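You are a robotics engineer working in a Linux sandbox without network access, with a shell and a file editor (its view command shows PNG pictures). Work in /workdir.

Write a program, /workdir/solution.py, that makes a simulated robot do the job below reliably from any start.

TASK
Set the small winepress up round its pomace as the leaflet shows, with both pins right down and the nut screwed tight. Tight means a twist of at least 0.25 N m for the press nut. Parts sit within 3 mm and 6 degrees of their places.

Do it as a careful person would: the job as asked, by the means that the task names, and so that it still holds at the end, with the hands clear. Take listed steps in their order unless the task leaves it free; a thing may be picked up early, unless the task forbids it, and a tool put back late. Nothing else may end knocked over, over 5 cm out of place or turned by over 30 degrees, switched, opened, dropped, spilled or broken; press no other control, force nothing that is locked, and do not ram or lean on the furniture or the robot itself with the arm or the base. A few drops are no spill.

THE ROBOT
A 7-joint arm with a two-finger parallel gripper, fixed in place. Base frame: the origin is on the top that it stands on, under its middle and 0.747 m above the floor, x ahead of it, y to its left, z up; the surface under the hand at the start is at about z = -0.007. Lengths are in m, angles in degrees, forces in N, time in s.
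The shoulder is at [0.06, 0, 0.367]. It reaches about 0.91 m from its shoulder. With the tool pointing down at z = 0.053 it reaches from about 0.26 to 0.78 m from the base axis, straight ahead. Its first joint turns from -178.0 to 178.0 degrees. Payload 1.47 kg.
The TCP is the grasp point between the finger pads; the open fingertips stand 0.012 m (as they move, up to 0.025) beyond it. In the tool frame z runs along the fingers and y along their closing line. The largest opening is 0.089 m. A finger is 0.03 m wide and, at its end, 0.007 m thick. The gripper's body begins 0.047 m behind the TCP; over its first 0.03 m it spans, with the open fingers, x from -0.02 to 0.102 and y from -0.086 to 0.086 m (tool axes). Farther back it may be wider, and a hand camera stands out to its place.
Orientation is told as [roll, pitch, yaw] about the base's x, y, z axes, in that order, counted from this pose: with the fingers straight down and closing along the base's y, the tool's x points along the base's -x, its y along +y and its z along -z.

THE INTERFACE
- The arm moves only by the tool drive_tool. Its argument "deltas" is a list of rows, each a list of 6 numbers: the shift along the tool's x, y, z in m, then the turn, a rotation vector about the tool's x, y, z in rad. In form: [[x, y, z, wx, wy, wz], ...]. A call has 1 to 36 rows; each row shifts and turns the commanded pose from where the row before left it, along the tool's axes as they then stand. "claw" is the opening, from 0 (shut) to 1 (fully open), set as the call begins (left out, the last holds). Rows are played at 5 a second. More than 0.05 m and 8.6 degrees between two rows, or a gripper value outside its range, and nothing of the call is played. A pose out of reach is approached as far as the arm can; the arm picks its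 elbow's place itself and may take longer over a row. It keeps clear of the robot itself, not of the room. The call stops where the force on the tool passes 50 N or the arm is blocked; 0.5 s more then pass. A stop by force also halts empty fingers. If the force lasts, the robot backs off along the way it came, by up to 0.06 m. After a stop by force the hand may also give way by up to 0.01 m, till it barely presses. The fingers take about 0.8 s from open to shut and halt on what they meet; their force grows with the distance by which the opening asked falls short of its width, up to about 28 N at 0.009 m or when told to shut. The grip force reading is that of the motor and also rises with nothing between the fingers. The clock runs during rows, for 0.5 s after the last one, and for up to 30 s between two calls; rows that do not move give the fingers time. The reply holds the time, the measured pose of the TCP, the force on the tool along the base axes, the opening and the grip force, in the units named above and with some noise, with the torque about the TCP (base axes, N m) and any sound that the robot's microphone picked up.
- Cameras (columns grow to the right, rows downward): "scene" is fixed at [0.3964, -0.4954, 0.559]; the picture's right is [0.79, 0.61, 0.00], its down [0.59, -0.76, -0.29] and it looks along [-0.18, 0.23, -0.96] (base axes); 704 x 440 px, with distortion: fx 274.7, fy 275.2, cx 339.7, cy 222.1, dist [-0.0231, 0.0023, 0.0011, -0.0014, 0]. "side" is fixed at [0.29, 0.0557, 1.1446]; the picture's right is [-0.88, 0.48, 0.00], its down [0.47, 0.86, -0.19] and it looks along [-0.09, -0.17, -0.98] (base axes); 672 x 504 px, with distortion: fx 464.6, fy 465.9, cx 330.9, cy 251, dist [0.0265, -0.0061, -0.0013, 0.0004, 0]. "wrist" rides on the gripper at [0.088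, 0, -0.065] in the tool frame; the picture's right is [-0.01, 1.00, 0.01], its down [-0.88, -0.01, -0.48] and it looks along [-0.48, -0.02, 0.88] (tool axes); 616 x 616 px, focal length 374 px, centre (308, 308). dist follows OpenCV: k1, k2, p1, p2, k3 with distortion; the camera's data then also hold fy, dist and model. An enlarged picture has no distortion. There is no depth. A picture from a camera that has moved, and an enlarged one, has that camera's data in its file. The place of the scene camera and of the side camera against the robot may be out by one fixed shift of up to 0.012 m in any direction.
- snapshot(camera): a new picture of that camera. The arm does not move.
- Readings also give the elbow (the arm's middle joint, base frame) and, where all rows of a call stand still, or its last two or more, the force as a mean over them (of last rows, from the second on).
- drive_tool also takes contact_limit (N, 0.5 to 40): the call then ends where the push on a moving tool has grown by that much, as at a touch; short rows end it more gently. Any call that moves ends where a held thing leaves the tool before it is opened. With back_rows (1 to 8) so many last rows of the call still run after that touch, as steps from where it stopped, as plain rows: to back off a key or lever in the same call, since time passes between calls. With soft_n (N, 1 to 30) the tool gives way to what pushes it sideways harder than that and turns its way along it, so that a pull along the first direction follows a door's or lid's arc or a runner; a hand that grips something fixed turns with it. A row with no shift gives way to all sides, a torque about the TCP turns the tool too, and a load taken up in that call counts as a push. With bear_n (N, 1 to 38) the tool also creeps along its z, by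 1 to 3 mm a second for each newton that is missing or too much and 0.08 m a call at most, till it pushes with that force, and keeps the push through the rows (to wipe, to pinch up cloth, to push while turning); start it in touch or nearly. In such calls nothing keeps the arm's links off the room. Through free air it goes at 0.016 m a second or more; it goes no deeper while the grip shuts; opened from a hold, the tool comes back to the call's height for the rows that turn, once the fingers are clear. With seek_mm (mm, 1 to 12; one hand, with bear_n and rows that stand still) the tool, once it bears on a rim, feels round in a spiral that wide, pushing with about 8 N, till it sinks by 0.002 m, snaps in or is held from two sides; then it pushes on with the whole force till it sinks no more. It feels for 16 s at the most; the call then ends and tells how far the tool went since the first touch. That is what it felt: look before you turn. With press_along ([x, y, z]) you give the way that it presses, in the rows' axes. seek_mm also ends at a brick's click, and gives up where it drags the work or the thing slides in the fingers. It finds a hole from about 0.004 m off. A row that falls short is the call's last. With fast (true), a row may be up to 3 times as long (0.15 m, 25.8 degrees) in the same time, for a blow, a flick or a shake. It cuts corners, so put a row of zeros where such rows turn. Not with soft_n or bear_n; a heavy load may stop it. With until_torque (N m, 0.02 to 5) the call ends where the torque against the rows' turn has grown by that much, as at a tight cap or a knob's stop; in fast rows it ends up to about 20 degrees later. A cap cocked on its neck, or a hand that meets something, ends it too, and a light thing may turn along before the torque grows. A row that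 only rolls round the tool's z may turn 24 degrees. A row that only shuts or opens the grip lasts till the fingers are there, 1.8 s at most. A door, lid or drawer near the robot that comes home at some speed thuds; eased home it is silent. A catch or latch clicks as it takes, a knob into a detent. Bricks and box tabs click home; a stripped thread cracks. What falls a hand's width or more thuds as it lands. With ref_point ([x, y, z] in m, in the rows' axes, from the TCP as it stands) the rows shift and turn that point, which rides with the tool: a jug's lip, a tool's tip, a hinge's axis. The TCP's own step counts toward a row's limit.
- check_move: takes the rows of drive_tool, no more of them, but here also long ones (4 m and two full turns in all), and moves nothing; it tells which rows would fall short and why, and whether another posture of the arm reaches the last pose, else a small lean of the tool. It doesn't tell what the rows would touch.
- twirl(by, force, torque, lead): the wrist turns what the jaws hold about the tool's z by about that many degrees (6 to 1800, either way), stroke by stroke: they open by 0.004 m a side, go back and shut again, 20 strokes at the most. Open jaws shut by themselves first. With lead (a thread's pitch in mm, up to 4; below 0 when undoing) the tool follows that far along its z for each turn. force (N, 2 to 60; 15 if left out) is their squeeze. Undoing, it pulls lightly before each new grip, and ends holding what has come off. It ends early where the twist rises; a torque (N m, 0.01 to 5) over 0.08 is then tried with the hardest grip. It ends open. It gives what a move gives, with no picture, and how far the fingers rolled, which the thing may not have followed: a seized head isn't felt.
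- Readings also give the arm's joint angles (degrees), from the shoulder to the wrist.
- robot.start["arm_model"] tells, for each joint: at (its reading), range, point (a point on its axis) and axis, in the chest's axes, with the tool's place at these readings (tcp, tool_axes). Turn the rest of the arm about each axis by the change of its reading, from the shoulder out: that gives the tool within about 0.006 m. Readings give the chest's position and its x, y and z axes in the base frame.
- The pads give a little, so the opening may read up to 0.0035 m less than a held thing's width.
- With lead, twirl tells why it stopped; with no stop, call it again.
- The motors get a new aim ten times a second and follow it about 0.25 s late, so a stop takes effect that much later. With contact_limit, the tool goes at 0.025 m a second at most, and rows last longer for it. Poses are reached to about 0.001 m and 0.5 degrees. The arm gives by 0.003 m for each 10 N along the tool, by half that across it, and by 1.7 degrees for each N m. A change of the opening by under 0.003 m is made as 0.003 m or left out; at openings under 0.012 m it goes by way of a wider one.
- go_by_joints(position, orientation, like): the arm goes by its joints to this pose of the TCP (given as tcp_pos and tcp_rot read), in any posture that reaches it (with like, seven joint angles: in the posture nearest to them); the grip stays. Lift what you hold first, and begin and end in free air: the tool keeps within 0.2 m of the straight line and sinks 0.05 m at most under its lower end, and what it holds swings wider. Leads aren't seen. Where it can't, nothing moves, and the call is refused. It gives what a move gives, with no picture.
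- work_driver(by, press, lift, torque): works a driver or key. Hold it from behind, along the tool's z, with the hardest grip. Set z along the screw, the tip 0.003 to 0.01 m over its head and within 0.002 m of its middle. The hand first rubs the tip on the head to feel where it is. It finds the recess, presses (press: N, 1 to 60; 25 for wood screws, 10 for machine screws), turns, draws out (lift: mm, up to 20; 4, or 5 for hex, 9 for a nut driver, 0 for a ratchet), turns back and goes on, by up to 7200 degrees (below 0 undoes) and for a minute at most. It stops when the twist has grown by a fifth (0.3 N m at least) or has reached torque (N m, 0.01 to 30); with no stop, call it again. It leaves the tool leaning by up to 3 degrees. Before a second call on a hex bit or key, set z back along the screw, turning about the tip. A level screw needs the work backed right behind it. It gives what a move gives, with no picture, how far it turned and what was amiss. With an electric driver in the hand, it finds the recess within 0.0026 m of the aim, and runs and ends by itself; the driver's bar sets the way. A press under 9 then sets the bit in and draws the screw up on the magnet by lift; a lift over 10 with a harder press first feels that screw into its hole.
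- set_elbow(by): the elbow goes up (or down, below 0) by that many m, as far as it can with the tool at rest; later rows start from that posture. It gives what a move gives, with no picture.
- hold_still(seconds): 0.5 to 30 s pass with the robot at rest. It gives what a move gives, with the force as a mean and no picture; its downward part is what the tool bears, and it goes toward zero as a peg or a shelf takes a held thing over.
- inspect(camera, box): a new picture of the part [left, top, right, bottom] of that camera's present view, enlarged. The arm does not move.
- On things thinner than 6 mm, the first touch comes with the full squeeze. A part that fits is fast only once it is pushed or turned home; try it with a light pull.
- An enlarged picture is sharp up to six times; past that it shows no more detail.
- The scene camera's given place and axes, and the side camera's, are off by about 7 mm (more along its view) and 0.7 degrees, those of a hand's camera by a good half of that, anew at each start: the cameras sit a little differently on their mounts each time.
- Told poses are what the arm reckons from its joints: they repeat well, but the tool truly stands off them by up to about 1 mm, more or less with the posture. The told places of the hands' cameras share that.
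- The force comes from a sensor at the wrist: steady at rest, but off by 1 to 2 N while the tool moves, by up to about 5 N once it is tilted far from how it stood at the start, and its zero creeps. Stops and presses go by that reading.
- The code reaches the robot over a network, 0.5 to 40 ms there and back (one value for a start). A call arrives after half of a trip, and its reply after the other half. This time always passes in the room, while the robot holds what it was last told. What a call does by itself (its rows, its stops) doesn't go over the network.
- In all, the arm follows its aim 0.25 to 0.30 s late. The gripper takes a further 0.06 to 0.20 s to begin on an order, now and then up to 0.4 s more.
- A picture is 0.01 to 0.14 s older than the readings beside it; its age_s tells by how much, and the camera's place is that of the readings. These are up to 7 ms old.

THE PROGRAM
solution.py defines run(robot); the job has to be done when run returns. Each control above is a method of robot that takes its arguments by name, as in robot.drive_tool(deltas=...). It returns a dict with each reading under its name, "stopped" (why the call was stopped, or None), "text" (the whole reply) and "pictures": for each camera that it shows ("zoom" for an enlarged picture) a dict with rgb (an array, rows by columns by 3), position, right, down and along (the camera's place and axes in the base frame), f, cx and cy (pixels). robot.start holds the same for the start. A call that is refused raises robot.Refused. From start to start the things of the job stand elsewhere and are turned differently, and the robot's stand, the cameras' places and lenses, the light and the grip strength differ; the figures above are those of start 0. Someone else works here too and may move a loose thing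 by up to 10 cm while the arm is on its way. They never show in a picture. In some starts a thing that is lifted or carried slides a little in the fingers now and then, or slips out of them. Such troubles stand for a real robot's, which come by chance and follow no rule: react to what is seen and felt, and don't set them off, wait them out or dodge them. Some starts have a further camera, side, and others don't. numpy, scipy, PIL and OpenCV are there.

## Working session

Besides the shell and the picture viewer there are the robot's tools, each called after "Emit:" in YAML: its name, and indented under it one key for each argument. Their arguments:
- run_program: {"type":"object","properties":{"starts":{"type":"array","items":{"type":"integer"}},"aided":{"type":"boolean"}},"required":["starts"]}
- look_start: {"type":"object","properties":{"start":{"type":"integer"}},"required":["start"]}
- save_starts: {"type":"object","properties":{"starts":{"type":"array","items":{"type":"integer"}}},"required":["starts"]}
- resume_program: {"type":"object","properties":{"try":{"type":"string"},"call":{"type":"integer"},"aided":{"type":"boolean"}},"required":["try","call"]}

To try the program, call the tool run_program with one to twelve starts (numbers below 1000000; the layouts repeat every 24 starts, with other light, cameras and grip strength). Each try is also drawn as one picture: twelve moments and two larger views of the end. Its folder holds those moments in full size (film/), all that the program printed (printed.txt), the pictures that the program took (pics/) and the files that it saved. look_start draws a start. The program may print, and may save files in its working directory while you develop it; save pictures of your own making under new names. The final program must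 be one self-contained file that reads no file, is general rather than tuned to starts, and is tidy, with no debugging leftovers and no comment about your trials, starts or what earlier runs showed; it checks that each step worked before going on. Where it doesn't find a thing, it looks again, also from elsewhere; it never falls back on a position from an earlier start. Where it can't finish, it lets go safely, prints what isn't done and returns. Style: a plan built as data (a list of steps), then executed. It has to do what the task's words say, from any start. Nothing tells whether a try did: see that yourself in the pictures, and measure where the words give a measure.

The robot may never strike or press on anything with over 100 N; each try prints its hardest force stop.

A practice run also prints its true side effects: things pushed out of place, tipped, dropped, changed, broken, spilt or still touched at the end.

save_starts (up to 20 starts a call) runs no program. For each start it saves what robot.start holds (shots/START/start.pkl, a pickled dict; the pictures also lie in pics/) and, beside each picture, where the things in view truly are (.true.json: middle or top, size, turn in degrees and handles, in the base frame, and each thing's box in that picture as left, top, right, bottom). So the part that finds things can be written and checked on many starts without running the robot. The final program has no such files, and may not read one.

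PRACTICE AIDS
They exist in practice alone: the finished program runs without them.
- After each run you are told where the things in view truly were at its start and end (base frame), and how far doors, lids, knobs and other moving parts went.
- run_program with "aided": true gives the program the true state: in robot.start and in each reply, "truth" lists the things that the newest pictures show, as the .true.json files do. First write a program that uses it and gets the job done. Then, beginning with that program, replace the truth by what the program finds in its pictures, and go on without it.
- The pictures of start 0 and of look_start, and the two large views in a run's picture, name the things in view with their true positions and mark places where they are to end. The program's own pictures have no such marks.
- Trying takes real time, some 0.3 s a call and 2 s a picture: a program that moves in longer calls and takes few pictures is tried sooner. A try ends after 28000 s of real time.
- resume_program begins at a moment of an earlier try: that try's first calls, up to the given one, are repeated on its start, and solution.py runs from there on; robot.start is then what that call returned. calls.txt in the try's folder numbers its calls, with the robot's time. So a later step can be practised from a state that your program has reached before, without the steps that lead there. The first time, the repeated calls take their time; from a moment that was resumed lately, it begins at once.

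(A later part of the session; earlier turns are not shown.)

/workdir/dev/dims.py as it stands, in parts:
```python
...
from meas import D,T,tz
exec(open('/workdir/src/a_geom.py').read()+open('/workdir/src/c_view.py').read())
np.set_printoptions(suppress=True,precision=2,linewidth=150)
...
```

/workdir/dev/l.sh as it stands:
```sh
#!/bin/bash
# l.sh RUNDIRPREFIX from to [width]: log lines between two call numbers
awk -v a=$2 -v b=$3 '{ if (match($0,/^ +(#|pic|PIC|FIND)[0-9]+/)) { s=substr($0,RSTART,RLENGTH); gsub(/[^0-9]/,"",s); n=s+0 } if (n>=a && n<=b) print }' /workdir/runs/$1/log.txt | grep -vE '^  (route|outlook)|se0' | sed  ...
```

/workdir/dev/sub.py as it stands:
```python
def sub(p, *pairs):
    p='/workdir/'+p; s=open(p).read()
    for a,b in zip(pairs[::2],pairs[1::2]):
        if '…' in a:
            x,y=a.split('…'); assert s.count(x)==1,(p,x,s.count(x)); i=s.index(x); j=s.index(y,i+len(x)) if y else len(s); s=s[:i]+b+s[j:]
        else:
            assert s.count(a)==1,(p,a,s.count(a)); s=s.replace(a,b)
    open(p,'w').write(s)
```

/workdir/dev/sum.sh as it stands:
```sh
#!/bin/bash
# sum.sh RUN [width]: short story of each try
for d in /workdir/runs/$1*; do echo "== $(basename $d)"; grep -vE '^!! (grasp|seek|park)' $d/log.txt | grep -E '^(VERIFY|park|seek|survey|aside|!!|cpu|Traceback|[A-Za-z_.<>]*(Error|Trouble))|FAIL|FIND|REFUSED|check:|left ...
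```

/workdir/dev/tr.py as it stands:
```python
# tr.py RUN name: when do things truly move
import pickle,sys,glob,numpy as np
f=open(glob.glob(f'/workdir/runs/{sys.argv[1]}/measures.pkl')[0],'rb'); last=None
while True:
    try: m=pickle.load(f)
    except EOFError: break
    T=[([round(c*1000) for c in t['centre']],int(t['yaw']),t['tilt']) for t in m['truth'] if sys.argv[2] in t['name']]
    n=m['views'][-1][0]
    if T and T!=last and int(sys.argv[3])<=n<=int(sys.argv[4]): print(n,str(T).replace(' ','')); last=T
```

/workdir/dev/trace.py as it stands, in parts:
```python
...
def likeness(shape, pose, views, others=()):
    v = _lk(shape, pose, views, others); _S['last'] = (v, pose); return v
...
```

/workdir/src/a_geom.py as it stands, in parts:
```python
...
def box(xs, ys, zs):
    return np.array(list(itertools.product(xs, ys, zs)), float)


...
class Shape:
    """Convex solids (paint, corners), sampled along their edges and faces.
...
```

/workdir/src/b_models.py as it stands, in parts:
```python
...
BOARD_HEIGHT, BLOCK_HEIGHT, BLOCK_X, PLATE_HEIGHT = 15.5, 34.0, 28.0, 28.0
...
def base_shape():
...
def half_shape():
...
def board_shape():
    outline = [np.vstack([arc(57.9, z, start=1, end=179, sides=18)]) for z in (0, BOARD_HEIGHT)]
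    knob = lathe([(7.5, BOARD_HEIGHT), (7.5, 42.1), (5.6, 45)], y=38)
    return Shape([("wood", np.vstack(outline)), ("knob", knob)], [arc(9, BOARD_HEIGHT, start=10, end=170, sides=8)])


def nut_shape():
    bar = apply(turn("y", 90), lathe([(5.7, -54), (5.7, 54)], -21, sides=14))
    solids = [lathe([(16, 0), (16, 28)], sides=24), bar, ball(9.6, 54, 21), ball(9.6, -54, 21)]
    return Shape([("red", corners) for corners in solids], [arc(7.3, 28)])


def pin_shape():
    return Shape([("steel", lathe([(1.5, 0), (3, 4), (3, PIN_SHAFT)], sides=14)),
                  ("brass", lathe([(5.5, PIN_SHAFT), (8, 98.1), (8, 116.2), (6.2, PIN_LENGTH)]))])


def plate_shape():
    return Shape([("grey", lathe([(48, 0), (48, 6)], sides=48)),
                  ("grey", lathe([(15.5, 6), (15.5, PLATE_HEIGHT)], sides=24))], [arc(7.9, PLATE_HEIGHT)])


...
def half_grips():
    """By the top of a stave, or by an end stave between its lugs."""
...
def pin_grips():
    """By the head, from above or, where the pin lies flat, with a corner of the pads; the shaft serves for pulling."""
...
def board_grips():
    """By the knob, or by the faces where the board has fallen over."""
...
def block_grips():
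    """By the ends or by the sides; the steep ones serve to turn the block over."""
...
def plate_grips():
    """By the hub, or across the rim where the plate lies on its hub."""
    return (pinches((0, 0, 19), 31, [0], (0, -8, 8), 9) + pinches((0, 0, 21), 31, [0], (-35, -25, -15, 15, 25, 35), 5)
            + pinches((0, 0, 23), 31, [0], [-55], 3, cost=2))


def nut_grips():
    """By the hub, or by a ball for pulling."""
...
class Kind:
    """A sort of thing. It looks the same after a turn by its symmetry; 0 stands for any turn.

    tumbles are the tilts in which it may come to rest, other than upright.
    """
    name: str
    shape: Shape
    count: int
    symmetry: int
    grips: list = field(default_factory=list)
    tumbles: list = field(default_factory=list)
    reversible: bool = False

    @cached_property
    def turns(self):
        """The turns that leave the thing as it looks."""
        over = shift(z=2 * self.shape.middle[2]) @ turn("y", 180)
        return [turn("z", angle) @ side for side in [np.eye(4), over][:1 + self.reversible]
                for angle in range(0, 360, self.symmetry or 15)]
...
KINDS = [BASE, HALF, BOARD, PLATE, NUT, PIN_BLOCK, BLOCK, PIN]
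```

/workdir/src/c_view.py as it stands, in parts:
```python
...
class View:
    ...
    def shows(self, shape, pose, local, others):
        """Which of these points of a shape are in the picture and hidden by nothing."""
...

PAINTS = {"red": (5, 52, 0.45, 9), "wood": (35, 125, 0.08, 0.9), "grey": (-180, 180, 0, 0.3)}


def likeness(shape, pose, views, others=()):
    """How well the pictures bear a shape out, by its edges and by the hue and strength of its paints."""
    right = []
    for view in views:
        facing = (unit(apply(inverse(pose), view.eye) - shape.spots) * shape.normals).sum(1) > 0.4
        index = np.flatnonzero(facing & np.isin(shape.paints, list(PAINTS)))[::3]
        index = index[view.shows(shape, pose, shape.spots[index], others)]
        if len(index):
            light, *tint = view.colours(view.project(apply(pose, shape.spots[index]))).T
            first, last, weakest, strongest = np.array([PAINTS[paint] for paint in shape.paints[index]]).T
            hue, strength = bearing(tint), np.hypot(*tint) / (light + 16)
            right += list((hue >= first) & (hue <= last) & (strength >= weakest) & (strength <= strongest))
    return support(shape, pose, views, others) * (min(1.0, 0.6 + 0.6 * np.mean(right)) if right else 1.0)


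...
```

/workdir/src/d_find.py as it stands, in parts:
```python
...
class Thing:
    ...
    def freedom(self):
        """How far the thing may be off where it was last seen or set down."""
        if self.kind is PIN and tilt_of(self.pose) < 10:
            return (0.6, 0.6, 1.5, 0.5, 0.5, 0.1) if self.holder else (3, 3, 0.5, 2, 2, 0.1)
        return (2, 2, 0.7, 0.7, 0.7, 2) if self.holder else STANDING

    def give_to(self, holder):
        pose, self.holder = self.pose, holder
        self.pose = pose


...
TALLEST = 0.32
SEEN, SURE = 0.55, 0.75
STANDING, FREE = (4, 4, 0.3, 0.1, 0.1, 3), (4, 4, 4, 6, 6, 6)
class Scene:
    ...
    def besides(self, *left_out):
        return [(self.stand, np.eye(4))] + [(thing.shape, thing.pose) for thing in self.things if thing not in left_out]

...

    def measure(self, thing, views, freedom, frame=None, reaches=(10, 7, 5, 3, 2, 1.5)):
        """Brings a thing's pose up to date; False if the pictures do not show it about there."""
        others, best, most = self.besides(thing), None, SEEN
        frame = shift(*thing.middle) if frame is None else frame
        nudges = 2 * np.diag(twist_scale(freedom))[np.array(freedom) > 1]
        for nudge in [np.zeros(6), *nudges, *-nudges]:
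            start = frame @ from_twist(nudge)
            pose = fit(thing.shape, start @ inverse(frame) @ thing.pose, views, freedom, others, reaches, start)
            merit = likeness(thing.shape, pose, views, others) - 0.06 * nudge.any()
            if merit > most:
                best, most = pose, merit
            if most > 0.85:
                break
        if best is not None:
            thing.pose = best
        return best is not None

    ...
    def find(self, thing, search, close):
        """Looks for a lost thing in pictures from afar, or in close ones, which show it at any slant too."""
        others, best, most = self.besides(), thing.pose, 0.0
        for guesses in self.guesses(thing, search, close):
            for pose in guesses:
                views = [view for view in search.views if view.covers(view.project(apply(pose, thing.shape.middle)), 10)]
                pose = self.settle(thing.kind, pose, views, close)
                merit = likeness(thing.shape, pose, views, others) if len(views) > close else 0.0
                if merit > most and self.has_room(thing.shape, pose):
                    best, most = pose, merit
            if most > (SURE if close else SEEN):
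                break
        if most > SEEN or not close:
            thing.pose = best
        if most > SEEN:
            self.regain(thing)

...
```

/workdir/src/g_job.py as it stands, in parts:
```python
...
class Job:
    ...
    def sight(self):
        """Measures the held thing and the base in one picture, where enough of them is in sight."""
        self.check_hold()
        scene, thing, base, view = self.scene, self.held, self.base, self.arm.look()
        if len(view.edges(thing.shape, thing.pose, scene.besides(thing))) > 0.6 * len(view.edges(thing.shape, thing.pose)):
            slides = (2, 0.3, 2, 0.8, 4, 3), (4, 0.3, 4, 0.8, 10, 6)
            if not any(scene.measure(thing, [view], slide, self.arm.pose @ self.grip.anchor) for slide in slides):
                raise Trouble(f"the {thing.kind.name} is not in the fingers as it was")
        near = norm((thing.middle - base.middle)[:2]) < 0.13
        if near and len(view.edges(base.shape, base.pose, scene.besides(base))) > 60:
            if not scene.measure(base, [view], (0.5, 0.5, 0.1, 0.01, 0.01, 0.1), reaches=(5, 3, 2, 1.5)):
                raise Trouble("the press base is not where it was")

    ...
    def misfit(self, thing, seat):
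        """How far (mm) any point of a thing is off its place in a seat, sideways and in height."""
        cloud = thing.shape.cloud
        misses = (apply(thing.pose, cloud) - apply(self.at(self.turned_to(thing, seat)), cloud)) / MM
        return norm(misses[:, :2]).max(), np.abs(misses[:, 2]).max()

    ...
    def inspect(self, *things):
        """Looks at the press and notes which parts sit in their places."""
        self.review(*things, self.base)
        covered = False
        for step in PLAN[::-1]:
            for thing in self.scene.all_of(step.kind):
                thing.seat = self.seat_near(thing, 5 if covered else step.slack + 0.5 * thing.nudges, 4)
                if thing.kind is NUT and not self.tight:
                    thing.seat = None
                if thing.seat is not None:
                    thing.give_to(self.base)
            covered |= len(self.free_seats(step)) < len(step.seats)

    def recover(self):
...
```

```bash
cd /workdir && grep -E '^ +(pic|PIC)[0-9]+x[24] pin' runs/020_start1/log.txt | sed -E 's/^ +//; s/ yaw[-0-9.]+//' | tail -14 | cut -c1-140
```

```text
pic378x2 pin 0.73 d=[0.0 -0.0 0.3 -0.0 0.0 -0.0] at[-84.6 -0.5 46.1 -180.0 -0.2 -0.0] err[-0.4 -0.3 -2.2] tilt 0.3/0
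PIC416x2 pin 0.87 d=[0.0 -0.1 -1.6 0.2 0.1 0.0] at[84.6 0.1 46.4 -0.5 0.5 -0.0] err[-1.0 0.3 -1.5] tilt 0.5/0
pic416x2 pin 0.71 d=[-0.1 -0.1 0.8 0.1 -0.2 0.0] at[-84.5 -0.5 46.9 -180.0 0.1 0.1] err[-0.8 -0.1 -1.2] tilt 0.2/0
PIC443x2 pin 0.79 d=[0.1 0.0 -2.4 0.0 0.2 0.0] at[84.6 0.1 44.1 -0.5 0.7 -0.1] err[0.3 -0.4 -3.8] tilt 0.7/0
PIC443x2 pin 0.66 d=[-0.0 -0.0 -0.0 -0.0 0.0 -0.0] at[-84.5 -0.5 46.9 -180.0 0.0 0.1] err[0.4 -0.5 -1.1] tilt 0.2/0
PIC452x2 pin 0.70 d=[-0.3 -0.2 3.8 0.0 -0.3 0.0] at[84.4 -0.1 47.9 -0.5 0.4 -0.1] err[-0.3 -0.1 0.1] tilt 0.4/0
PIC470x2 pin 0.68 d=[-0.0 -0.1 0.1 0.0 0.2 0.0] at[85.0 -0.0 48.0 -0.5 0.2 0.1] err[-0.6 0.1 0.1] tilt 0.2/0
PIC503x2 pin 0.73 d=[-0.0 -0.0 -2.5 0.0 -0.1 -0.0] at[85.0 -0.0 45.6 -0.5 0.1 0.0] err[-0.7 0.1 -2.5] tilt 0.1/0
PIC503x2 pin 0.71 d=[0.0 -0.0 -3.1 0.0 0.0 -0.0] at[-84.5 -0.5 43.8 -180.0 0.0 0.2] err[-0.5 -0.2 -4.4] tilt 0.2/0
PIC513x2 pin 0.61 d=[-0.1 -0.1 3.8 0.1 -0.2 0.0] at[-84.4 -0.4 47.6 -180.0 0.2 0.2] err[-0.1 -0.4 -0.7] tilt 0.4/0
PIC531x2 pin 0.67 d=[0.0 -0.1 -0.1 0.1 0.1 0.0] at[-85.1 0.2 47.5 -179.9 -0.1 -0.2] err[0.4 -0.9 -0.7] tilt 0.3/0
pic539x2 pin block 0.93 d=[0.0 0.6 -0.0 -0.0 0.0 0.7] at[382.7 165.4 -0.8 114.0 0.1 -0.1] err[-0.2 0.7 0.3] tilt 0.0/0
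pic638x2 pin 0.71 d=[0.1 0.0 0.4 -0.1 0.1 0.0] at[85.1 -0.0 46.0 -0.5 0.3 0.1] err[-1.1 0.3 -1.9] tilt 0.2/0
PIC638x2 pin 0.72 d=[-0.0 0.0 -2.8 -0.1 -0.1 -0.0] at[-85.1 0.2 44.6 -179.9 -0.0 -0.3] err[-0.9 0.1 -3.6] tilt 0.3/0
```

```bash
cd /workdir && dev/l.sh 020_start1 184 196 190; grep -h 'choose' runs/0{17,20}_*/log.txt | grep -E 'w(15|78|24|31)' | sed -E 's/^ +choose cost //; s/ cpu.*//; s/ +/ /g' | uniq | head -30
```

```text
#184 273.6 dr8 {claw: 1.0} T[-156.9 7.6 226.9 -34.5 16.4 6.5] F[0,0,0] Mz0.0 o88.8 g0 
#185 275.0 go0 T[-157.3 6.6 226.4 -34.5 16.5 6.6] F[0.3,0.2,-0.1] Mz0.03 o88.8 g0 [10,-29,-1,161,11,63,84] 
pic186x2 board 0.86 d=[-0.7 0.2 0.2 0 0 -0.1] at[-202.0 -11.3 0.9 90.1 0.2 0] err[0 -0.9 0.3] yaw-0.3 tilt 0/0
pic186x2 board 0.75 d=[-0.3 -0.6 0 0 0 -0.2] at[-332.9 37.1 0.8 177.6 0.2 -0.1] err[0.2 -1.4 -0.2] yaw0.1 tilt 0/0
grasp [''] (next call 187)
#188 280.6 dr23 {claw: 0.28} T[-250.6 28.5 113.2 105.7 -7.4 27.8] F[0,0.1,-0.3] Mz0.0 o25.2 g0 [38,7,9,152,-8,51,-4] 
pic189x1 board 0.85 d=[0.1 0.4 -0.1 0 0 0.1] at[-202.4 -11.2 0.8 90.2 0.2 -0.1] err[-0.2 -0.6 0.2] yaw-0.3 tilt 0/0
#190 281.7 dr2 T[-248.2 18.1 96.0 105.7 -7.4 27.8] F[0.2,0.2,-0.3] Mz0.0 o25.2 g0 
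#191 284.2 dr10 {cl4} T[-242.8 -0.1 61.2 105.7 -7.4 27.8] F[-0.2,-0.1,-0.3] Mz0.01 o25.2 g0 
#192 285.4 dr1 {claw: 0} T[-243.9 0.4 61.2 105.7 -7.4 27.8] F[0.1,0,-0.1] Mz0.0 o0.0 g22 
!! grasp: the fingers do not hold the board
!! advance: the fingers do not hold the board
recover [] (next call 193)
#194 291.2 dr19 {claw: 1.0} T[12.1 -45.5 338.0 100.6 3.9 -19.0] F[0,-0.1,-0.5] Mz0.01 o88.4 g0 [11,-48,-36,152,-8,63,-66] 
#195 292.3 go0 T[12.0 -47.9 337.5 100.6 3.9 -19.3] F[-0.5,0.1,-0.4] Mz-0.01 o88.4 g0 [-7,-42,-22,152,6,63,-79] 
#196 293.4 go0 T[11.9 -48.4 337.9 100.6 3.8 -19.4] F[-0.1,0.1,-0.1] Mz0.01 o88.4 g0 [-28,-38,-4,152,19,66,-91] 
15.2 g66 w15 pick[-84 466 48 38 10 0] put[-32 365 167 43 10 0]
19.6 g68 w15 pick[4 212 46 105 30 0] put[-43 306 165 -126 30 0]
35.0 g179 w15 pick[-76 524 27 -143 -50 14] put[-79 373 44 154 40 0]
15.2 g66 w15 pick[-80 387 48 -10 10 0] put[-32 365 168 43 10 0]
16.1 g5 w78 pick[37 478 34 24 8 0] put[-40 358 169 -39 8 0]
20.0 g14 w78 pick[48 385 38 71 8 0] put[-40 358 173 -39 8 0]
20.0 g12 w78 pick[48 384 38 -109 -8 0] put[-33 314 173 -46 -8 0]
15.0 g0 w31 pick[-59 499 30 59 0 0] put[-37 336 198 -42 0 0]
15.0 g0 w31 pick[6 415 26 3 0 0] put[-37 336 223 -42 0 0]
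20.5 g258 w15 pick[41 198 54 16 30 0] put[-5 350 174 -28 30 0]
15.3 g184 w15 pick[78 311 48 -39 -10 0] put[-4 341 168 -134 -10 0]
22.6 g314 w15 pick[28 213 59 119 -10 0] put[-15 293 177 -109 -10 0]
15.5 g6 w78 pick[65 451 34 45 15 0] put[-13 339 170 -36 15 0]
15.6 g6 w78 pick[95 436 34 -29 15 0] put[-13 339 170 -36 15 0]
16.9 g5 w78 pick[95 435 34 -29 8 0] put[-6 292 170 137 8 0]
15.1 g2 w31 pick[-21 478 29 21 8 0] put[-10 316 199 -39 8 0]
15.0 g0 w31 pick[-36 644 26 -3 0 0] put[-10 315 234 -39 0 0]
15.2 g184 w15 pick[28 503 46 73 -10 0] put[-46 398 166 60 -10 0]
31.9 g178 w15 pick[-35 149 44 21 30 0] put[5 402 44 70 30 0]
31.9 g178 w15 pick[-35 149 44 21 30 0] put[5 398 44 -155 30 0]
15.2 g66 w15 pick[6 409 46 39 10 0] put[-36 445 166 51 10 0]
15.5 g6 w78 pick[-4 230 31 27 15 0] put[-38 395 168 143 15 0]
15.4 g6 w78 pick[19 258 32 -11 15 0] put[-38 395 168 143 15 0]
15.4 g6 w78 pick[-4 231 31 27 15 0] put[-38 395 168 143 15 0]
15.5 g6 w78 pick[-4 231 31 27 15 0] put[-43 446 168 -33 15 0]
15.0 g0 w31 pick[-73 488 27 73 0 0] put[-41 421 197 -35 0 0]
15.0 g0 w31 pick[-71 649 24 98 0 0] put[-41 420 232 -35 0 0]
15.2 g184 w15 pick[34 511 47 -76 -10 0] put[-4 416 167 121 -10 0]
```

```bash
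cd /workdir && python3 dev/tr.py 020_start1 board 186 215 | head; dev/l.sh 020_start1 197 232 150 | grep -E 'board|claw: 0}|choose'; grep -h -A1 'claw: 0}' runs/0{17,20}_*/log.txt | grep -oE ' o1[3-6]\.[0-9]' | sort | uniq -c | tr '\n' ' '
```

```text
186 [([209,114,17],-138,0),([155,204,17],-51,0)]
200 [([167,25,17],-138,0),([155,204,17],-51,0)]
FIND208 board close=True ok=True 0.82 at[-162.4 -101.6 0.5 90.4 0 -0.1] err[-0.7 -0.6 0.4] yaw-0.0 tilt 0/0 cpu 1
advance ['boards'] (next call 209)
pic214x2 board 0.83 d=[-0.1 0 0.1 0 0 0.2] at[-331.3 37.5 0.3 177.8 0 -0.1] err[0.3 -1.5 -0.1] yaw0.3 tilt 0/0
pic214x2 board 0.77 d=[-0.3 -0.7 0.1 0 0 -0.1] at[-161.8 -101.8 0.6 90.4 0 -0.1] err[-0.4 -1.2 0.4] yaw-0.1 tilt 0/0
pic217x1 board 0.85 d=[0.7 0.5 0.2 0 0 -0.2] at[-332.0 37.0 0.5 177.6 0 -0.1] err[-0.6 -1.2 0] yaw0.1 tilt 0/0
#220 323.3 dr1 {claw: 0} T[-327.0 8.9 50.5 57.5 19.6 31.0] F[0.4,0,-0.2] Mz0.01 o14.8 g28 
advance ['boards'] (next call 224)
choose cost 15.3 g184 w15 pick[78 311 48 -39 -10 0] put[-4 341 168 -134 -10 0] cpu 1.6
pic229x2 board 0.80 d=[-0.9 -0.7 0 0 0 0.9] at[-424.3 95.1 0.9 178.5 0 -0.1] err[0 -1.0 0.2] yaw0.1 tilt 0/0
pic232x1 board 0.86 d=[0.6 0.6 0 0 0 0.1] at[-424.9 94.5 0.8 178.6 0 -0.1] err[-0.8 -1.0 0.2] yaw0.1 tilt 0/0
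```

```bash
cd /workdir && grep -ho '[^|]*leant[^|]*' runs/0*/log.txt | sed -E 's/.*\] //; s/[0-9]+/N/g' | sort | uniq -c | sort -rn | head -4 | cut -c1-200
cat > /tmp/e.py <<'E'
exec(open('dev/sub.py').read())
sub('src/b_models.py',
'''def wooden_box(x, y, z):…

# ---''','''def wooden_box(x, y, z, rounding=0.3):
    """A box whose rounded edges make it look a little smaller."""
    x, y = x / 2 - rounding, y / 2 - rounding
    return Shape([("wood", box([-x, x], [-y, y], [rounding, z - rounding]))])
''',
'''    tumbles are the tilts in which it may come to rest, other than upright.
''','''    clarity is the share of its edges that a picture commonly shows.
    tumbles are the tilts in which it may come to rest, other than upright.
''',
'''    symmetry: int
''','''    symmetry: int
    clarity: float
''',
'BASE = Kind(…KINDS =','''BASE = Kind("press base", base_shape(), 1, 360, 0.85)
HALF = Kind("cage half", half_shape(), 2, 360, 0.75, half_grips(), [("x", -90), ("x", 90), ("x", 180)])
PIN = Kind("pin", pin_shape(), 2, 0, 0.7, pin_grips(), [("y", 87)])
PIN_BLOCK = Kind("pin block", wooden_box(90, 40, 40), 1, 180, 0.9)
BOARD = Kind("board", board_shape(), 2, 360, 0.8, board_grips(), [("x", 137), ("x", 90)])
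BLOCK = Kind("block", wooden_box(24, 78, BLOCK_HEIGHT), 2, 180, 0.95, block_grips(), [("y", 90), ("x", 90)], True)
PLATE = Kind("plate", plate_shape(), 1, 0, 0.8, plate_grips(), [("x", 180)])
NUT = Kind("nut", nut_shape(), 1, 180, 0.8, nut_grips(), [("x", 171), ("x", 90)])
''')
sub('src/c_view.py',
'''

PAINTS = {"red": (5, 52, 0.45, 9), "wood": (35, 125, 0.08, 0.9), "grey": (-180, 180, 0, 0.3)}''',
'''
PAINTS = {"red": (5, 52, 0.45, 9), "wood": (35, 125, 0.08, 0.9), "brass": (40, 115, 0.36, 9), "grey": (-180, 180, 0, 0.3)}''',
'0.6 + 0.6 * np.mean(right)','0.45 + np.mean(right)')
sub('src/d_find.py',
'SEEN, SURE = 0.55, 0.75','THERE, FOUND, HELD, SURE = 0.6, 0.7, 0.8, 0.92',
'''frame=None, reaches=(10, 7, 5, 3, 2, 1.5)):''','''frame=None, reaches=(10, 7, 5, 3, 2, 1.5), least=THERE):''',
'self.besides(thing), None, SEEN','self.besides(thing), None, least',
'likeness(thing.shape, pose, views, others) - 0.06 * nudge.any()','likeness(thing.shape, pose, views, others) / thing.kind.clarity - 0.07 * nudge.any()',
'if most > 0.85:','if most * thing.kind.clarity > 0.85:',
'likeness(thing.shape, pose, views, others) if len','likeness(thing.shape, pose, views, others) / thing.kind.clarity if len',
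'(SURE if close else SEEN)','(SURE if close else FOUND)',
'if most > SEEN or not close','if most > FOUND or not close','if most > SEEN:\n            self.regain','if most > FOUND:\n            self.regain',
'(0.6, 0.6, 1.5, 0.5, 0.5, 0.1)','(0.6, 0.6, 1.0, 0.5, 0.5, 0.1)')
sub('src/g_job.py',
'''            slides = (2, 0.3, 2, 0.8, 4, 3), (4, 0.3, 4, 0.8, 10, 6)
            if not any(scene.measure(thing, [view], slide, self.arm.pose @ self.grip.anchor) for slide in slides):
''','''            pinch = self.arm.pose @ self.grip.anchor
            if not (scene.measure(thing, [view], (2, 0.3, 2, 0.8, 4, 3), pinch, least=SURE)
                    or scene.measure(thing, [view], (3, 0.9, 4, 4, 8, 5), pinch, (14, 10, 7, 5, 3, 2, 1.5), FOUND)):
''',
'''np.abs(misses[:, 2]).max()''','''max(misses[:, 2].max(), -misses[:, 2].min() / 2)''',
'''                    thing.give_to(self.base)
''','''                    thing.give_to(self.base)
                    thing.local[2, 3] = thing.seat[2, 3]
''')
sub('src/d_find.py','THERE, FOUND, HELD, SURE = 0.6, 0.7, 0.8, 0.92','THERE, FOUND, SURE = 0.6, 0.7, 0.92')
E
python3 /tmp/e.py && dev/build.sh dev/trace.py
```

```text
     51 the forearm leant on something,up to N N 
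```

Emit:
run_program:
  starts: [27,28,29,30,31,32,33,34,35,36,37,38]
  aided: true

```text
start 27: the program ran to its end; ended at 1201 s after 607 calls; force stops 0; side effects: none; picture: runs/021_start27/film.png
truly, at the start (base frame, m): press base middle [0.323, -0.071, 0.101], turned -100.0 degrees; cage half middle [0.448, 0.159, 0.047], turned -110.0 degrees; cage half middle [0.353, -0.277, 0.047], turned -154.0 degrees; locking pin middle [0.398, -0.442, 0.056], turned -104.0 degrees; locking pin middle [0.444, -0.432, 0.056], turned -97.0 degrees; half-moon board middle [0.293, 0.187, 0.014], turned -138.0 degrees; press block middle [0.503, 0.448, 0.009], turned -86.0 degrees; half-moon board middle [0.168, -0.414, 0.014], turned -171.0 degrees; press block middle [0.334, 0.311, 0.009], turned 170.0 degrees; pressure plate middle [0.081, -0.214, 0.006], turned 61.0 degrees; press nut middle [0.123, 0.268, 0.007], turned 97.0 degrees; apple juice bottle middle [0.665, 0.427, 0.147], turned -138.0 degrees
truly, at the end (base frame, m): press base middle [0.323, -0.071, 0.101], turned -100.0 degrees; cage half middle [0.28, -0.065, 0.092], turned -100.0 degrees; cage half middle [0.343, -0.074, 0.092], turned 80.0 degrees; locking pin middle [0.297, -0.153, 0.099], turned -20.0 degrees; locking pin middle [0.327, 0.014, 0.099], turned 91.0 degrees; half-moon board middle [0.341, -0.074, 0.134], turned 80.0 degrees; press block middle [0.315, -0.041, 0.145], turned -100.0 degrees; half-moon board middle [0.282, -0.064, 0.134], turned -99.0 degrees; press block middle [0.307, -0.099, 0.145], turned -100.0 degrees; pressure plate middle [0.312, -0.07, 0.176], turned -131.0 degrees; press nut middle [0.311, -0.069, 0.205], turned -62.0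 degrees

start 28: the program ran to its end; ended at 3694 s after 1454 calls; force stops 0; side effects: none; picture: runs/021_start28/film.png
truly, at the start (base frame, m): press base middle [0.324, -0.03, 0.102], turned -80.0 degrees; cage half middle [0.439, 0.282, 0.048], turned -175.0 degrees; cage half middle [0.507, -0.361, 0.048], turned 15.0 degrees; locking pin middle [0.284, -0.393, 0.057], turned -140.0 degrees; locking pin middle [0.317, -0.433, 0.057], turned -95.0 degrees; half-moon board middle [0.158, 0.138, 0.015], turned -85.0 degrees; press block middle [0.3, 0.337, 0.01], turned -62.0 degrees; half-moon board middle [0.072, -0.255, 0.015], turned -167.0 degrees; press block middle [0.416, 0.392, 0.01], turned 179.0 degrees; pressure plate middle [0.257, -0.242, 0.007], turned -84.0 degrees; press nut middle [0.16, 0.265, 0.008], turned 38.0 degrees; leaflet middle [0.564, -0.071, 0.125], turned -92.0 degrees
truly, at the end (base frame, m): press base middle [0.324, -0.03, 0.102], turned -80.0 degrees; cage half middle [0.344, -0.027, 0.093], turned 99.0 degrees; cage half middle [0.281, -0.037, 0.093], turned -81.0 degrees; locking pin middle [0.299, 0.052, 0.1], turned 149.0 degrees; locking pin middle [0.325, -0.116, 0.1], turned -21.0 degrees; half-moon board middle [0.158, 0.138, 0.015], turned -85.0 degrees; press block middle [0.3, 0.337, 0.01], turned -62.0 degrees; half-moon board middle [0.072, -0.255, 0.015], turned -167.0 degrees; press block middle [0.416, 0.392, 0.01], turned 179.0 degrees; pressure plate middle [0.257, -0.242, 0.007], turned -84.0 degrees; press nut middle [0.16, 0.265, 0.008], turned 38.0 degrees
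Not done: cage halves, pins, boards, blocks, plate, nut

start 29: the program ran to its end; ended at 2704 s after 1265 calls; force stops 0; side effects: none; picture: runs/021_start29/film.png
truly, at the start (base frame, m): press base middle [0.329, -0.22, 0.108], turned -77.0 degrees; cage half middle [0.389, 0.119, 0.054], turned 2.0 degrees; cage half middle [0.372, -0.474, 0.054], turned -61.0 degrees; locking pin middle [0.213, -0.663, 0.063], turned -82.0 degrees; locking pin middle [0.264, -0.658, 0.063], turned -53.0 degrees; half-moon board middle [0.352, -0.012, 0.021], turned 133.0 degrees; press block middle [0.172, 0.303, 0.016], turned -119.0 degrees; half-moon board middle [0.18, 0.112, 0.021], turned -133.0 degrees; press block middle [0.413, 0.253, 0.016], turned -139.0 degrees; pressure plate middle [0.018, -0.403, 0.013], turned -166.0 degrees; press nut middle [0.178, -0.523, 0.014], turned -120.0 degrees; leaflet middle [0.654, -0.199, 0.131], turned -81.0 degrees
truly, at the end (base frame, m): press base middle [0.329, -0.22, 0.108], turned -77.0 degrees; cage half middle [0.286, -0.23, 0.099], turned -76.0 degrees; cage half middle [0.348, -0.216, 0.099], turned 104.0 degrees; locking pin middle [0.275, -0.473, 0.005], turned -25.0 degrees; locking pin middle [0.264, -0.658, 0.063], turned -53.0 degrees; half-moon board middle [0.352, -0.012, 0.021], turned 133.0 degrees; press block middle [0.172, 0.303, 0.016], turned -119.0 degrees; half-moon board middle [0.18, 0.112, 0.021], turned -133.0 degrees; press block middle [0.413, 0.253, 0.016], turned -139.0 degrees; pressure plate middle [0.018, -0.403, 0.013], turned -166.0 degrees; press nut middle [0.178, -0.523, 0.014], turned -120.0 degrees
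Not done: pins, boards, blocks, plate, nut

start 30: the program ran to its end; ended at 1248 s after 677 calls; force stops 0; side effects: none; picture: runs/021_start30/film.png
truly, at the start (base frame, m): press base middle [0.446, -0.095, 0.106], turned -48.0 degrees; cage half middle [0.327, 0.173, 0.052], turned -23.0 degrees; cage half middle [0.706, -0.156, 0.052], turned -52.0 degrees; locking pin middle [0.836, -0.289, 0.061], turned -39.0 degrees; locking pin middle [0.868, -0.25, 0.061], turned -39.0 degrees; half-moon board middle [0.213, 0.18, 0.019], turned -57.0 degrees; press block middle [0.444, 0.241, 0.014], turned -177.0 degrees; half-moon board middle [0.582, -0.438, 0.019], turned 76.0 degrees; press block middle [0.17, 0.309, 0.014], turned -176.0 degrees; pressure plate middle [0.506, -0.276, 0.011], turned 46.0 degrees; press nut middle [0.234, -0.003, 0.012], turned 111.0 degrees
truly, at the end (base frame, m): press base middle [0.446, -0.095, 0.106], turned -48.0 degrees; cage half middle [0.46, -0.082, 0.097], turned 133.0 degrees; cage half middle [0.414, -0.124, 0.097], turned -48.0 degrees; locking pin middle [0.38, -0.041, 0.104], turned -92.0 degrees; locking pin middle [0.494, -0.166, 0.104], turned 58.0 degrees; half-moon board middle [0.414, -0.125, 0.139], turned -47.0 degrees; press block middle [0.417, -0.084, 0.15], turned 132.0 degrees; half-moon board middle [0.459, -0.084, 0.139], turned 132.0 degrees; press block middle [0.456, -0.126, 0.149], turned 132.0 degrees; pressure plate middle [0.436, -0.104, 0.18], turned 104.0 degrees; press nut middle [0.436, -0.104, 0.209], turned 110.0 degrees

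start 31: the program ran to its end; ended at 894 s after 457 calls; force stops 0; side effects: none; picture: runs/021_start31/film.png
truly, at the start (base frame, m): press base middle [0.284, 0.018, 0.101], turned -68.0 degrees; cage half middle [0.352, 0.346, 0.047], turned -121.0 degrees; cage half middle [0.423, -0.265, 0.047], turned 112.0 degrees; locking pin middle [0.303, -0.436, 0.056], turned -99.0 degrees; locking pin middle [0.355, -0.446, 0.056], turned -135.0 degrees; half-moon board middle [0.26, -0.297, 0.014], turned 107.0 degrees; press block middle [0.053, 0.448, 0.009], turned -1.0 degrees; half-moon board middle [0.326, 0.19, 0.014], turned -178.0 degrees; press block middle [0.301, 0.517, 0.009], turned 63.0 degrees; pressure plate middle [0.121, -0.217, 0.006], turned -93.0 degrees; press nut middle [0.101, 0.297, 0.007], turned -96.0 degrees
truly, at the end (base frame, m): press base middle [0.284, 0.018, 0.101], turned -68.0 degrees; cage half middle [0.243, 0.003, 0.092], turned -68.0 degrees; cage half middle [0.302, 0.026, 0.092], turned 112.0 degrees; locking pin middle [0.304, -0.064, 0.099], turned -169.0 degrees; locking pin middle [0.354, -0.446, 0.056], turned -135.0 degrees; half-moon board middle [0.26, -0.297, 0.014], turned 107.0 degrees; press block middle [0.053, 0.448, 0.009], turned -1.0 degrees; half-moon board middle [0.326, 0.19, 0.014], turned -178.0 degrees; press block middle [0.301, 0.517, 0.009], turned 63.0 degrees; pressure plate middle [0.121, -0.217, 0.006], turned -93.0 degrees; press nut middle [0.101, 0.297, 0.007], turned -96.0 degrees; leaflet middle [0.614, -0.035, 0.124], turned -85.0 degrees
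Not done: pins, boards, blocks, plate, nut

start 32: the simulator could not run this start; take another

start 33: the program ran to its end; ended at 1216 s after 576 calls; force stops 0; side effects: none; picture: runs/021_start33/film.png
truly, at the start (base frame, m): press base middle [0.29, -0.355, 0.101], turned -92.0 degrees; cage half middle [0.355, -0.131, 0.047], turned -75.0 degrees; cage half middle [0.425, -0.592, 0.047], turned 84.0 degrees; locking pin middle [0.331, -0.779, 0.057], turned -83.0 degrees; locking pin middle [0.383, -0.779, 0.057], turned -142.0 degrees; half-moon board middle [0.227, -0.155, 0.015], turned -84.0 degrees; press block middle [0.313, 0.082, 0.009], turned -165.0 degrees; half-moon board middle [0.204, 0.013, 0.015], turned -40.0 degrees; press block middle [0.524, 0.125, 0.009], turned -11.0 degrees; pressure plate middle [0.198, -0.524, 0.006], turned -104.0 degrees; press nut middle [0.163, -0.697, 0.007], turned 135.0 degrees
truly, at the end (base frame, m): press base middle [0.291, -0.355, 0.101], turned -91.0 degrees; cage half middle [0.31, -0.355, 0.092], turned 88.0 degrees; cage half middle [0.247, -0.355, 0.092], turned -91.0 degrees; locking pin middle [0.281, -0.27, 0.099], turned -101.0 degrees; locking pin middle [0.209, -0.449, 0.056], turned 69.0 degrees; half-moon board middle [0.227, -0.155, 0.015], turned -84.0 degrees; press block middle [0.313, 0.082, 0.009], turned -165.0 degrees; half-moon board middle [0.204, 0.013, 0.015], turned -40.0 degrees; press block middle [0.524, 0.125, 0.009], turned -11.0 degrees; pressure plate middle [0.198, -0.524, 0.006], turned -104.0 degrees; press nut middle [0.163, -0.697, 0.007], turned 135.0 degrees
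Not done: pins, boards, blocks, plate, nut

start 34: the program ran to its end; ended at 946 s after 476 calls; force stops 0; side effects: none; picture: runs/021_start34/film.png
truly, at the start (base frame, m): press base middle [0.442, 0.058, 0.106], turned -27.0 degrees; cage half middle [0.315, 0.279, 0.052], turned 13.0 degrees; cage half middle [0.692, -0.067, 0.052], turned 106.0 degrees; locking pin middle [0.843, -0.169, 0.061], turned -39.0 degrees; locking pin middle [0.844, -0.122, 0.061], turned -2.0 degrees; half-moon board middle [0.197, 0.027, 0.019], turned -52.0 degrees; press block middle [0.178, 0.338, 0.014], turned 163.0 degrees; half-moon board middle [0.027, 0.266, 0.019], turned -140.0 degrees; press block middle [0.153, 0.469, 0.014], turned 44.0 degrees; pressure plate middle [0.53, -0.131, 0.011], turned 128.0 degrees; press nut middle [0.497, -0.299, 0.012], turned 29.0 degrees
truly, at the end (base frame, m): press base middle [0.443, 0.058, 0.106], turned -27.0 degrees; cage half middle [0.421, 0.019, 0.097], turned -27.0 degrees; cage half middle [0.451, 0.075, 0.097], turned 153.0 degrees; locking pin middle [0.511, 0.008, 0.104], turned 118.0 degrees; locking pin middle [0.361, 0.085, 0.104], turned -25.0 degrees; half-moon board middle [0.451, 0.074, 0.139], turned 153.0 degrees; press block middle [0.462, 0.034, 0.15], turned -27.0 degrees; half-moon board middle [0.424, 0.021, 0.139], turned -25.0 degrees; press block middle [0.412, 0.06, 0.15], turned 153.0 degrees; pressure plate middle [0.437, 0.046, 0.181], turned 59.0 degrees; press nut middle [0.437, 0.047, 0.21], turned 130.0 degrees

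start 35: the program ran to its end; ended at 972 s after 494 calls; force stops 0; side effects: none; picture: runs/021_start35/film.png
truly, at the start (base frame, m): press base middle [0.349, -0.293, 0.099], turned -87.0 degrees; cage half middle [0.496, 0.052, 0.045], turned 26.0 degrees; cage half middle [0.399, -0.552, 0.045], turned -154.0 degrees; locking pin middle [0.336, -0.723, 0.055], turned -74.0 degrees; locking pin middle [0.386, -0.711, 0.055], turned -108.0 degrees; half-moon board middle [0.339, -0.029, 0.013], turned -65.0 degrees; press block middle [0.453, 0.174, 0.007], turned -42.0 degrees; half-moon board middle [0.225, -0.5, 0.013], turned -102.0 degrees; press block middle [0.269, 0.132, 0.007], turned 39.0 degrees; pressure plate middle [0.098, -0.474, 0.004], turned -112.0 degrees; press nut middle [0.118, -0.212, 0.005], turned -106.0 degrees; leaflet middle [0.636, -0.266, 0.123], turned -84.0 degrees
truly, at the end (base frame, m): press base middle [0.349, -0.293, 0.099], turned -87.0 degrees; cage half middle [0.305, -0.295, 0.09], turned -87.0 degrees; cage half middle [0.368, -0.292, 0.09], turned 93.0 degrees; locking pin middle [0.341, -0.379, 0.098], turned 125.0 degrees; locking pin middle [0.332, -0.209, 0.098], turned -104.0 degrees; half-moon board middle [0.308, -0.295, 0.133], turned -87.0 degrees; press block middle [0.337, -0.322, 0.143], turned 92.0 degrees; half-moon board middle [0.366, -0.292, 0.133], turned 93.0 degrees; press block middle [0.336, -0.264, 0.143], turned 92.0 degrees; pressure plate middle [0.336, -0.293, 0.174], turned -80.0 degrees; press nut middle [0.336, -0.293, 0.203], turned -113.0 degrees; leaflet middle [0.636, -0.266, 0.123], turned -84.0 degrees

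start 36: the simulator could not run this start; take another

start 37: the simulator could not run this start; take another

start 38: the program ran to its end; ended at 941 s after 473 calls; force stops 0; side effects: none; picture: runs/021_start38/film.png
truly, at the start (base frame, m): press base middle [0.316, -0.363, 0.099], turned -93.0 degrees; cage half middle [0.401, -0.043, 0.045], turned 164.0 degrees; cage half middle [0.411, -0.577, 0.045], turned 103.0 degrees; locking pin middle [0.326, -0.796, 0.055], turned -61.0 degrees; locking pin middle [0.372, -0.771, 0.055], turned -22.0 degrees; half-moon board middle [0.09, -0.231, 0.013], turned -52.0 degrees; press block middle [0.511, 0.06, 0.007], turned -43.0 degrees; half-moon board middle [0.308, 0.189, 0.013], turned 120.0 degrees; press block middle [0.326, 0.058, 0.007], turned -82.0 degrees; pressure plate middle [0.237, -0.606, 0.004], turned 92.0 degrees; press nut middle [0.075, -0.626, 0.005], turned -90.0 degrees; leaflet middle [0.614, -0.353, 0.123], turned -95.0 degrees
truly, at the end (base frame, m): press base middle [0.315, -0.363, 0.099], turned -93.0 degrees; cage half middle [0.272, -0.361, 0.09], turned -93.0 degrees; cage half middle [0.335, -0.364, 0.09], turned 87.0 degrees; locking pin middle [0.307, -0.277, 0.098], turned -63.0 degrees; locking pin middle [0.299, -0.447, 0.098], turned 111.0 degrees; half-moon board middle [0.274, -0.361, 0.133], turned -93.0 degrees; press block middle [0.304, -0.334, 0.143], turned -93.0 degrees; half-moon board middle [0.332, -0.364, 0.133], turned 88.0 degrees; press block middle [0.302, -0.391, 0.143], turned 87.0 degrees; pressure plate middle [0.303, -0.362, 0.174], turned 0.0 degrees; press nut middle [0.303, -0.363, 0.203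], turned -116.0 degrees; leaflet middle [0.614, -0.353, 0.123], turned -95.0 degrees
```

```bash
cd /workdir; for s in 27 30 34 35 38; do dev/sum.sh 021_start$s 70 40; done; for s in 28 29 31 33; do dev/sum.sh 021_start$s 70 22; done
```

```text
== 021_start27
survey@1; V half 1.3/0.0 n1@72; PIC81x1 cage half FAIL 0.12; !! cage half is not where it was; PIC94x2 cage half FAIL 0.06; PIC94x2 board FAIL 0.44; FIND98 cage half True 0.89 err[-0.1 -0.1 -0.4] yaw-0.1 tilt 0.1/0 cp; FIND98 board False 0.90 err[0.5 -0.6 -0.2] yaw0.3 tilt 0.0/0 cpu 24; FIND112 board True 0.89 err[0.5 -0.8 -0.0] yaw0.3 tilt 0.0/0 cpu 1; V half 1.7/0.2 n2@146; V pin 0.7/0.0 n3@179; V pin 1.2/0.0 n4@220; V board 0.9/0.1 n5@254; V board 2.0/0.4 n6@286; #304 the held thing left the tool; !! fingers do not hold the block; #333 go_by_joints REFUSED it found no way there; nothing moved; #335 out of reach,approached as far as the arm can: row 9 (row 9: the ; !! arm did not get there; #337 go_by_joints REFUSED it found no way there; nothing moved; seek ['block']@344; FIND355 block True 0.97 err[0.7 -0.3 -0.8] yaw-0.2 tilt 0.0/0 cpu 1; PIC376x1 block (held) FAIL 0.17; V block 2.1/0.1 n7@389; V block 1.0/0.1 n8@422; #424 go_by_joints REFUSED it found no way there; nothing moved; #427 go_by_joints REFUSED it found no way there; nothing moved; #441 the held thing left the tool; !! fingers do not hold the plate; FIND449 plate True 0.96 err[-0.6 -1.1 -1.0] yaw-87.0 tilt 0.0/0 cpu ; V plate 1.0/0.3 n9@479; V nut 0.5/0.5 n10@607; cpu 183; 
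== 021_start30
survey@1; V half 0.7/0.5 n1@69; V half 1.5/0.2 n2@105; V pin 0.5/0.0 n3@139; !! pin does not go right down; aside ['pin', '']@246; park@246; V pin 1.2/0.1 n4@307; V board 1.0/0.1 n5@332; V board 2.9/1.0 NO n5@375; V board 1.8/0.1 n6@397; PIC423x1 block (held) FAIL 0.12; !! block is not in the fingers as it was; aside ['block', '']@425; park@425; PIC427x1 block (held) FAIL 0.08; #455 go_by_joints REFUSED it found no way there; nothing moved; #459 go_by_joints REFUSED it found no way there; nothing moved; V block 1.5/0.2 n7@486; V block 2.3/0.1 n8@527; V plate 0.5/0.2 n9@556; V nut 0.4/0.2 n10@677; cpu 155; 
== 021_start34
survey@1; V half 0.7/0.0 n1@70; V half 1.3/0.1 n2@107; V pin 0.7/0.0 n3@139; V pin 1.4/0.1 n4@171; V board 1.0/0.1 n5@202; V board 1.5/0.3 n6@252; V block 1.2/0.2 n7@283; V block 1.0/0.1 n8@325; PIC331x1 plate FAIL 0.01; !! plate is not where it was; PIC335x2 plate FAIL 0.04; FIND339 plate True 0.92 err[-0.5 -0.5 -0.4] yaw50.2 tilt 0.0/0 cpu 1; V plate 0.8/0.1 n9@371; V nut 0.2/0.1 n10@476; cpu 184; 
== 021_start35
survey@1; V half 1.3/0.2 n1@71; V half 1.4/0.4 n2@116; V pin 0.7/0.0 n3@156; V pin 1.1/0.0 n4@192; V board 0.3/0.1 n5@227; V board 1.7/0.4 n6@266; #268 go_by_joints REFUSED it found no way there; nothing moved; #269 out of reach,approached as far as the arm can: row 6 (row 6: the ; !! arm did not get there; #281 go_by_joints REFUSED it found no way there; nothing moved; #283 go_by_joints REFUSED it found no way there; nothing moved; V block 2.0/0.2 n7@323; V block 1.9/0.1 n8@359; V plate 0.2/0.2 n9@387; PIC398x1 nut (held) FAIL 0.71; V nut 0.2/0.4 n10@494; cpu 149; 
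== 021_start38
survey@1; V half 0.7/0.4 n1@70; V half 1.4/0.2 n2@100; PIC119x1 pin (held) FAIL 0.56; V pin 0.5/0.0 n3@132; V pin 0.6/0.1 n4@169; V board 0.5/0.1 n5@205; V board 0.7/0.4 n6@240; V block 0.5/0.1 n7@282; V block 1.2/0.2 n8@322; V plate 0.1/0.1 n9@348; V nut 0.3/0.4 n10@473; cpu 143; 
== 021_start28
survey@1; V half 1.5/0.2 n1@75; PIC93x1 cage half (held) FAIL 0.38; V half 0.8/0.1 n2@117; V pin 1.0/0.0 n3@152; PIC188x2 pin FAIL 0.22; PIC188x2 pin FAIL 0.17; FIND194 pin True 0.73 err[-1.7 0.7 0.2] yaw31.9 tilt 2.6/0 cpu 5; FIND194 pin True 0.63 err[-4.1 9.6 -47.1] yaw20.0 tilt 179.8/0 cpu 1; V pin 27.2/83.3 NO n2@194; PIC224x2 pin FAIL 0.24; FIND231 pin True 0.76 err[1.7 -1.1 0.1] yaw21.0 tilt 1.1/0 cpu 5; V pin 7.9/0.3 NO n1@231; PIC245x1 cage half FAIL 0.30; !! cage half is not where it was; PIC251x2 cage half FAIL 0.25; FIND259 cage half False 0.29 err[0.7 1.7 -0.4] yaw2.1 tilt 0.5/0 cpu; seek ['cage half']@260; FIND278 cage half False 0.25 err[0.7 1.7 -0.4] yaw2.1 tilt 0.5/0 cpu; survey@279; FIND296 cage half close=False ok=False 0.29 err[6.8 17.8 -44.7] yaw-; !! advance: a cage half was not found; 
== 021_start29
survey@1; V half 2.2/0.2 NO n0@70; V half 1.3/0.1 n1@99; V half 0.9/0.2 n2@140; #154 the held thing left the tool; !! fingers do not hold the pin; #158 go_by_joints REFUSED it found no way there; nothing moved; seek ['pin']@160; FIND172 pin False 0.03 err[-8.8 -31.2 112.0] yaw4.0 tilt 0.6/87 cpu ; survey@173; FIND190 pin close=False ok=False 0.42 err[-489.2 1168.7 -0.4] yaw25.; !! advance: a pin was not found; seek ['pin']@202; FIND219 pin False 0.08 err[-489.2 1168.7 -0.4] yaw25.1 tilt 87.0/87 ; survey@220; FIND237 pin close=False ok=False 0.48 err[-305.4 979.9 -0.4] yaw26.1; !! advance: a pin was not found; seek ['pin']@245; FIND259 pin False 0.28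 err[-305.4 979.9 -0.4] yaw26.1 tilt 87.0/87 c; survey@260; FIND277 pin close=False ok=False 0.40 err[-511.6 1135.9 -0.4] yaw26.; !! advance: a pin was not found; 
== 021_start31
survey@1; V half 1.1/0.3 n1@81; V half 1.7/0.6 n2@126; PIC168x2 pin FAIL 0.37; FIND175 pin True 0.50 err[-43.3 24.4 -59.1] yaw-11.0 tilt 139.8/0 cp; V pin 87.0/83.7 NO n2@175; aside ['pin', '']@176; !! hand cannot get at the pin; aside ['pin', '']@183; !! hand cannot get at the pin; aside ['pin', '']@187; !! hand cannot get at the pin; aside ['pin', '']@193; !! hand cannot get at the pin; aside ['pin', '']@201; !! hand cannot get at the pin; aside ['pin', '']@209; !! hand cannot get at the pin; aside ['pin', '']@217; !! hand cannot get at the pin; aside ['pin', '']@225; !! hand cannot get at the pin; 
== 021_start33
survey@1; V half 1.1/0.4 n1@69; V half 1.0/0.2 n2@109; V pin 1.5/0.0 n3@137; PIC237x2 pin FAIL 0.26; FIND241 pin False 0.26 err[2.6 -2.0 1.3] yaw6.5 tilt 0.3/1 cpu 10; V pin 2.0/0.0 n3@241; seek ['pin']@242; FIND251 pin False 0.20 err[2.6 -2.0 1.3] yaw6.5 tilt 0.3/1 cpu 10; survey@252; #270 out of reach,approached as far as the arm can: row 2 (row 2: the ; !! arm did not get there; #272 go_by_joints REFUSED it found no way there; nothing moved; PIC297x2 pin FAIL 0.24; FIND301 pin True 0.22 err[-511.7 462.8 -72.3] yaw-82.2 tilt 120.0/1 ; aside ['pin', '']@302; #303 out of reach,approached as far as the arm can: row 1 (row 1: the ; !! arm did not get there; aside ['pin', '']@316; #318 out of reach,approached as far as the arm can: row 3 (row 3: the ; !! arm did not get there; aside ['pin', '']@333; 
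```

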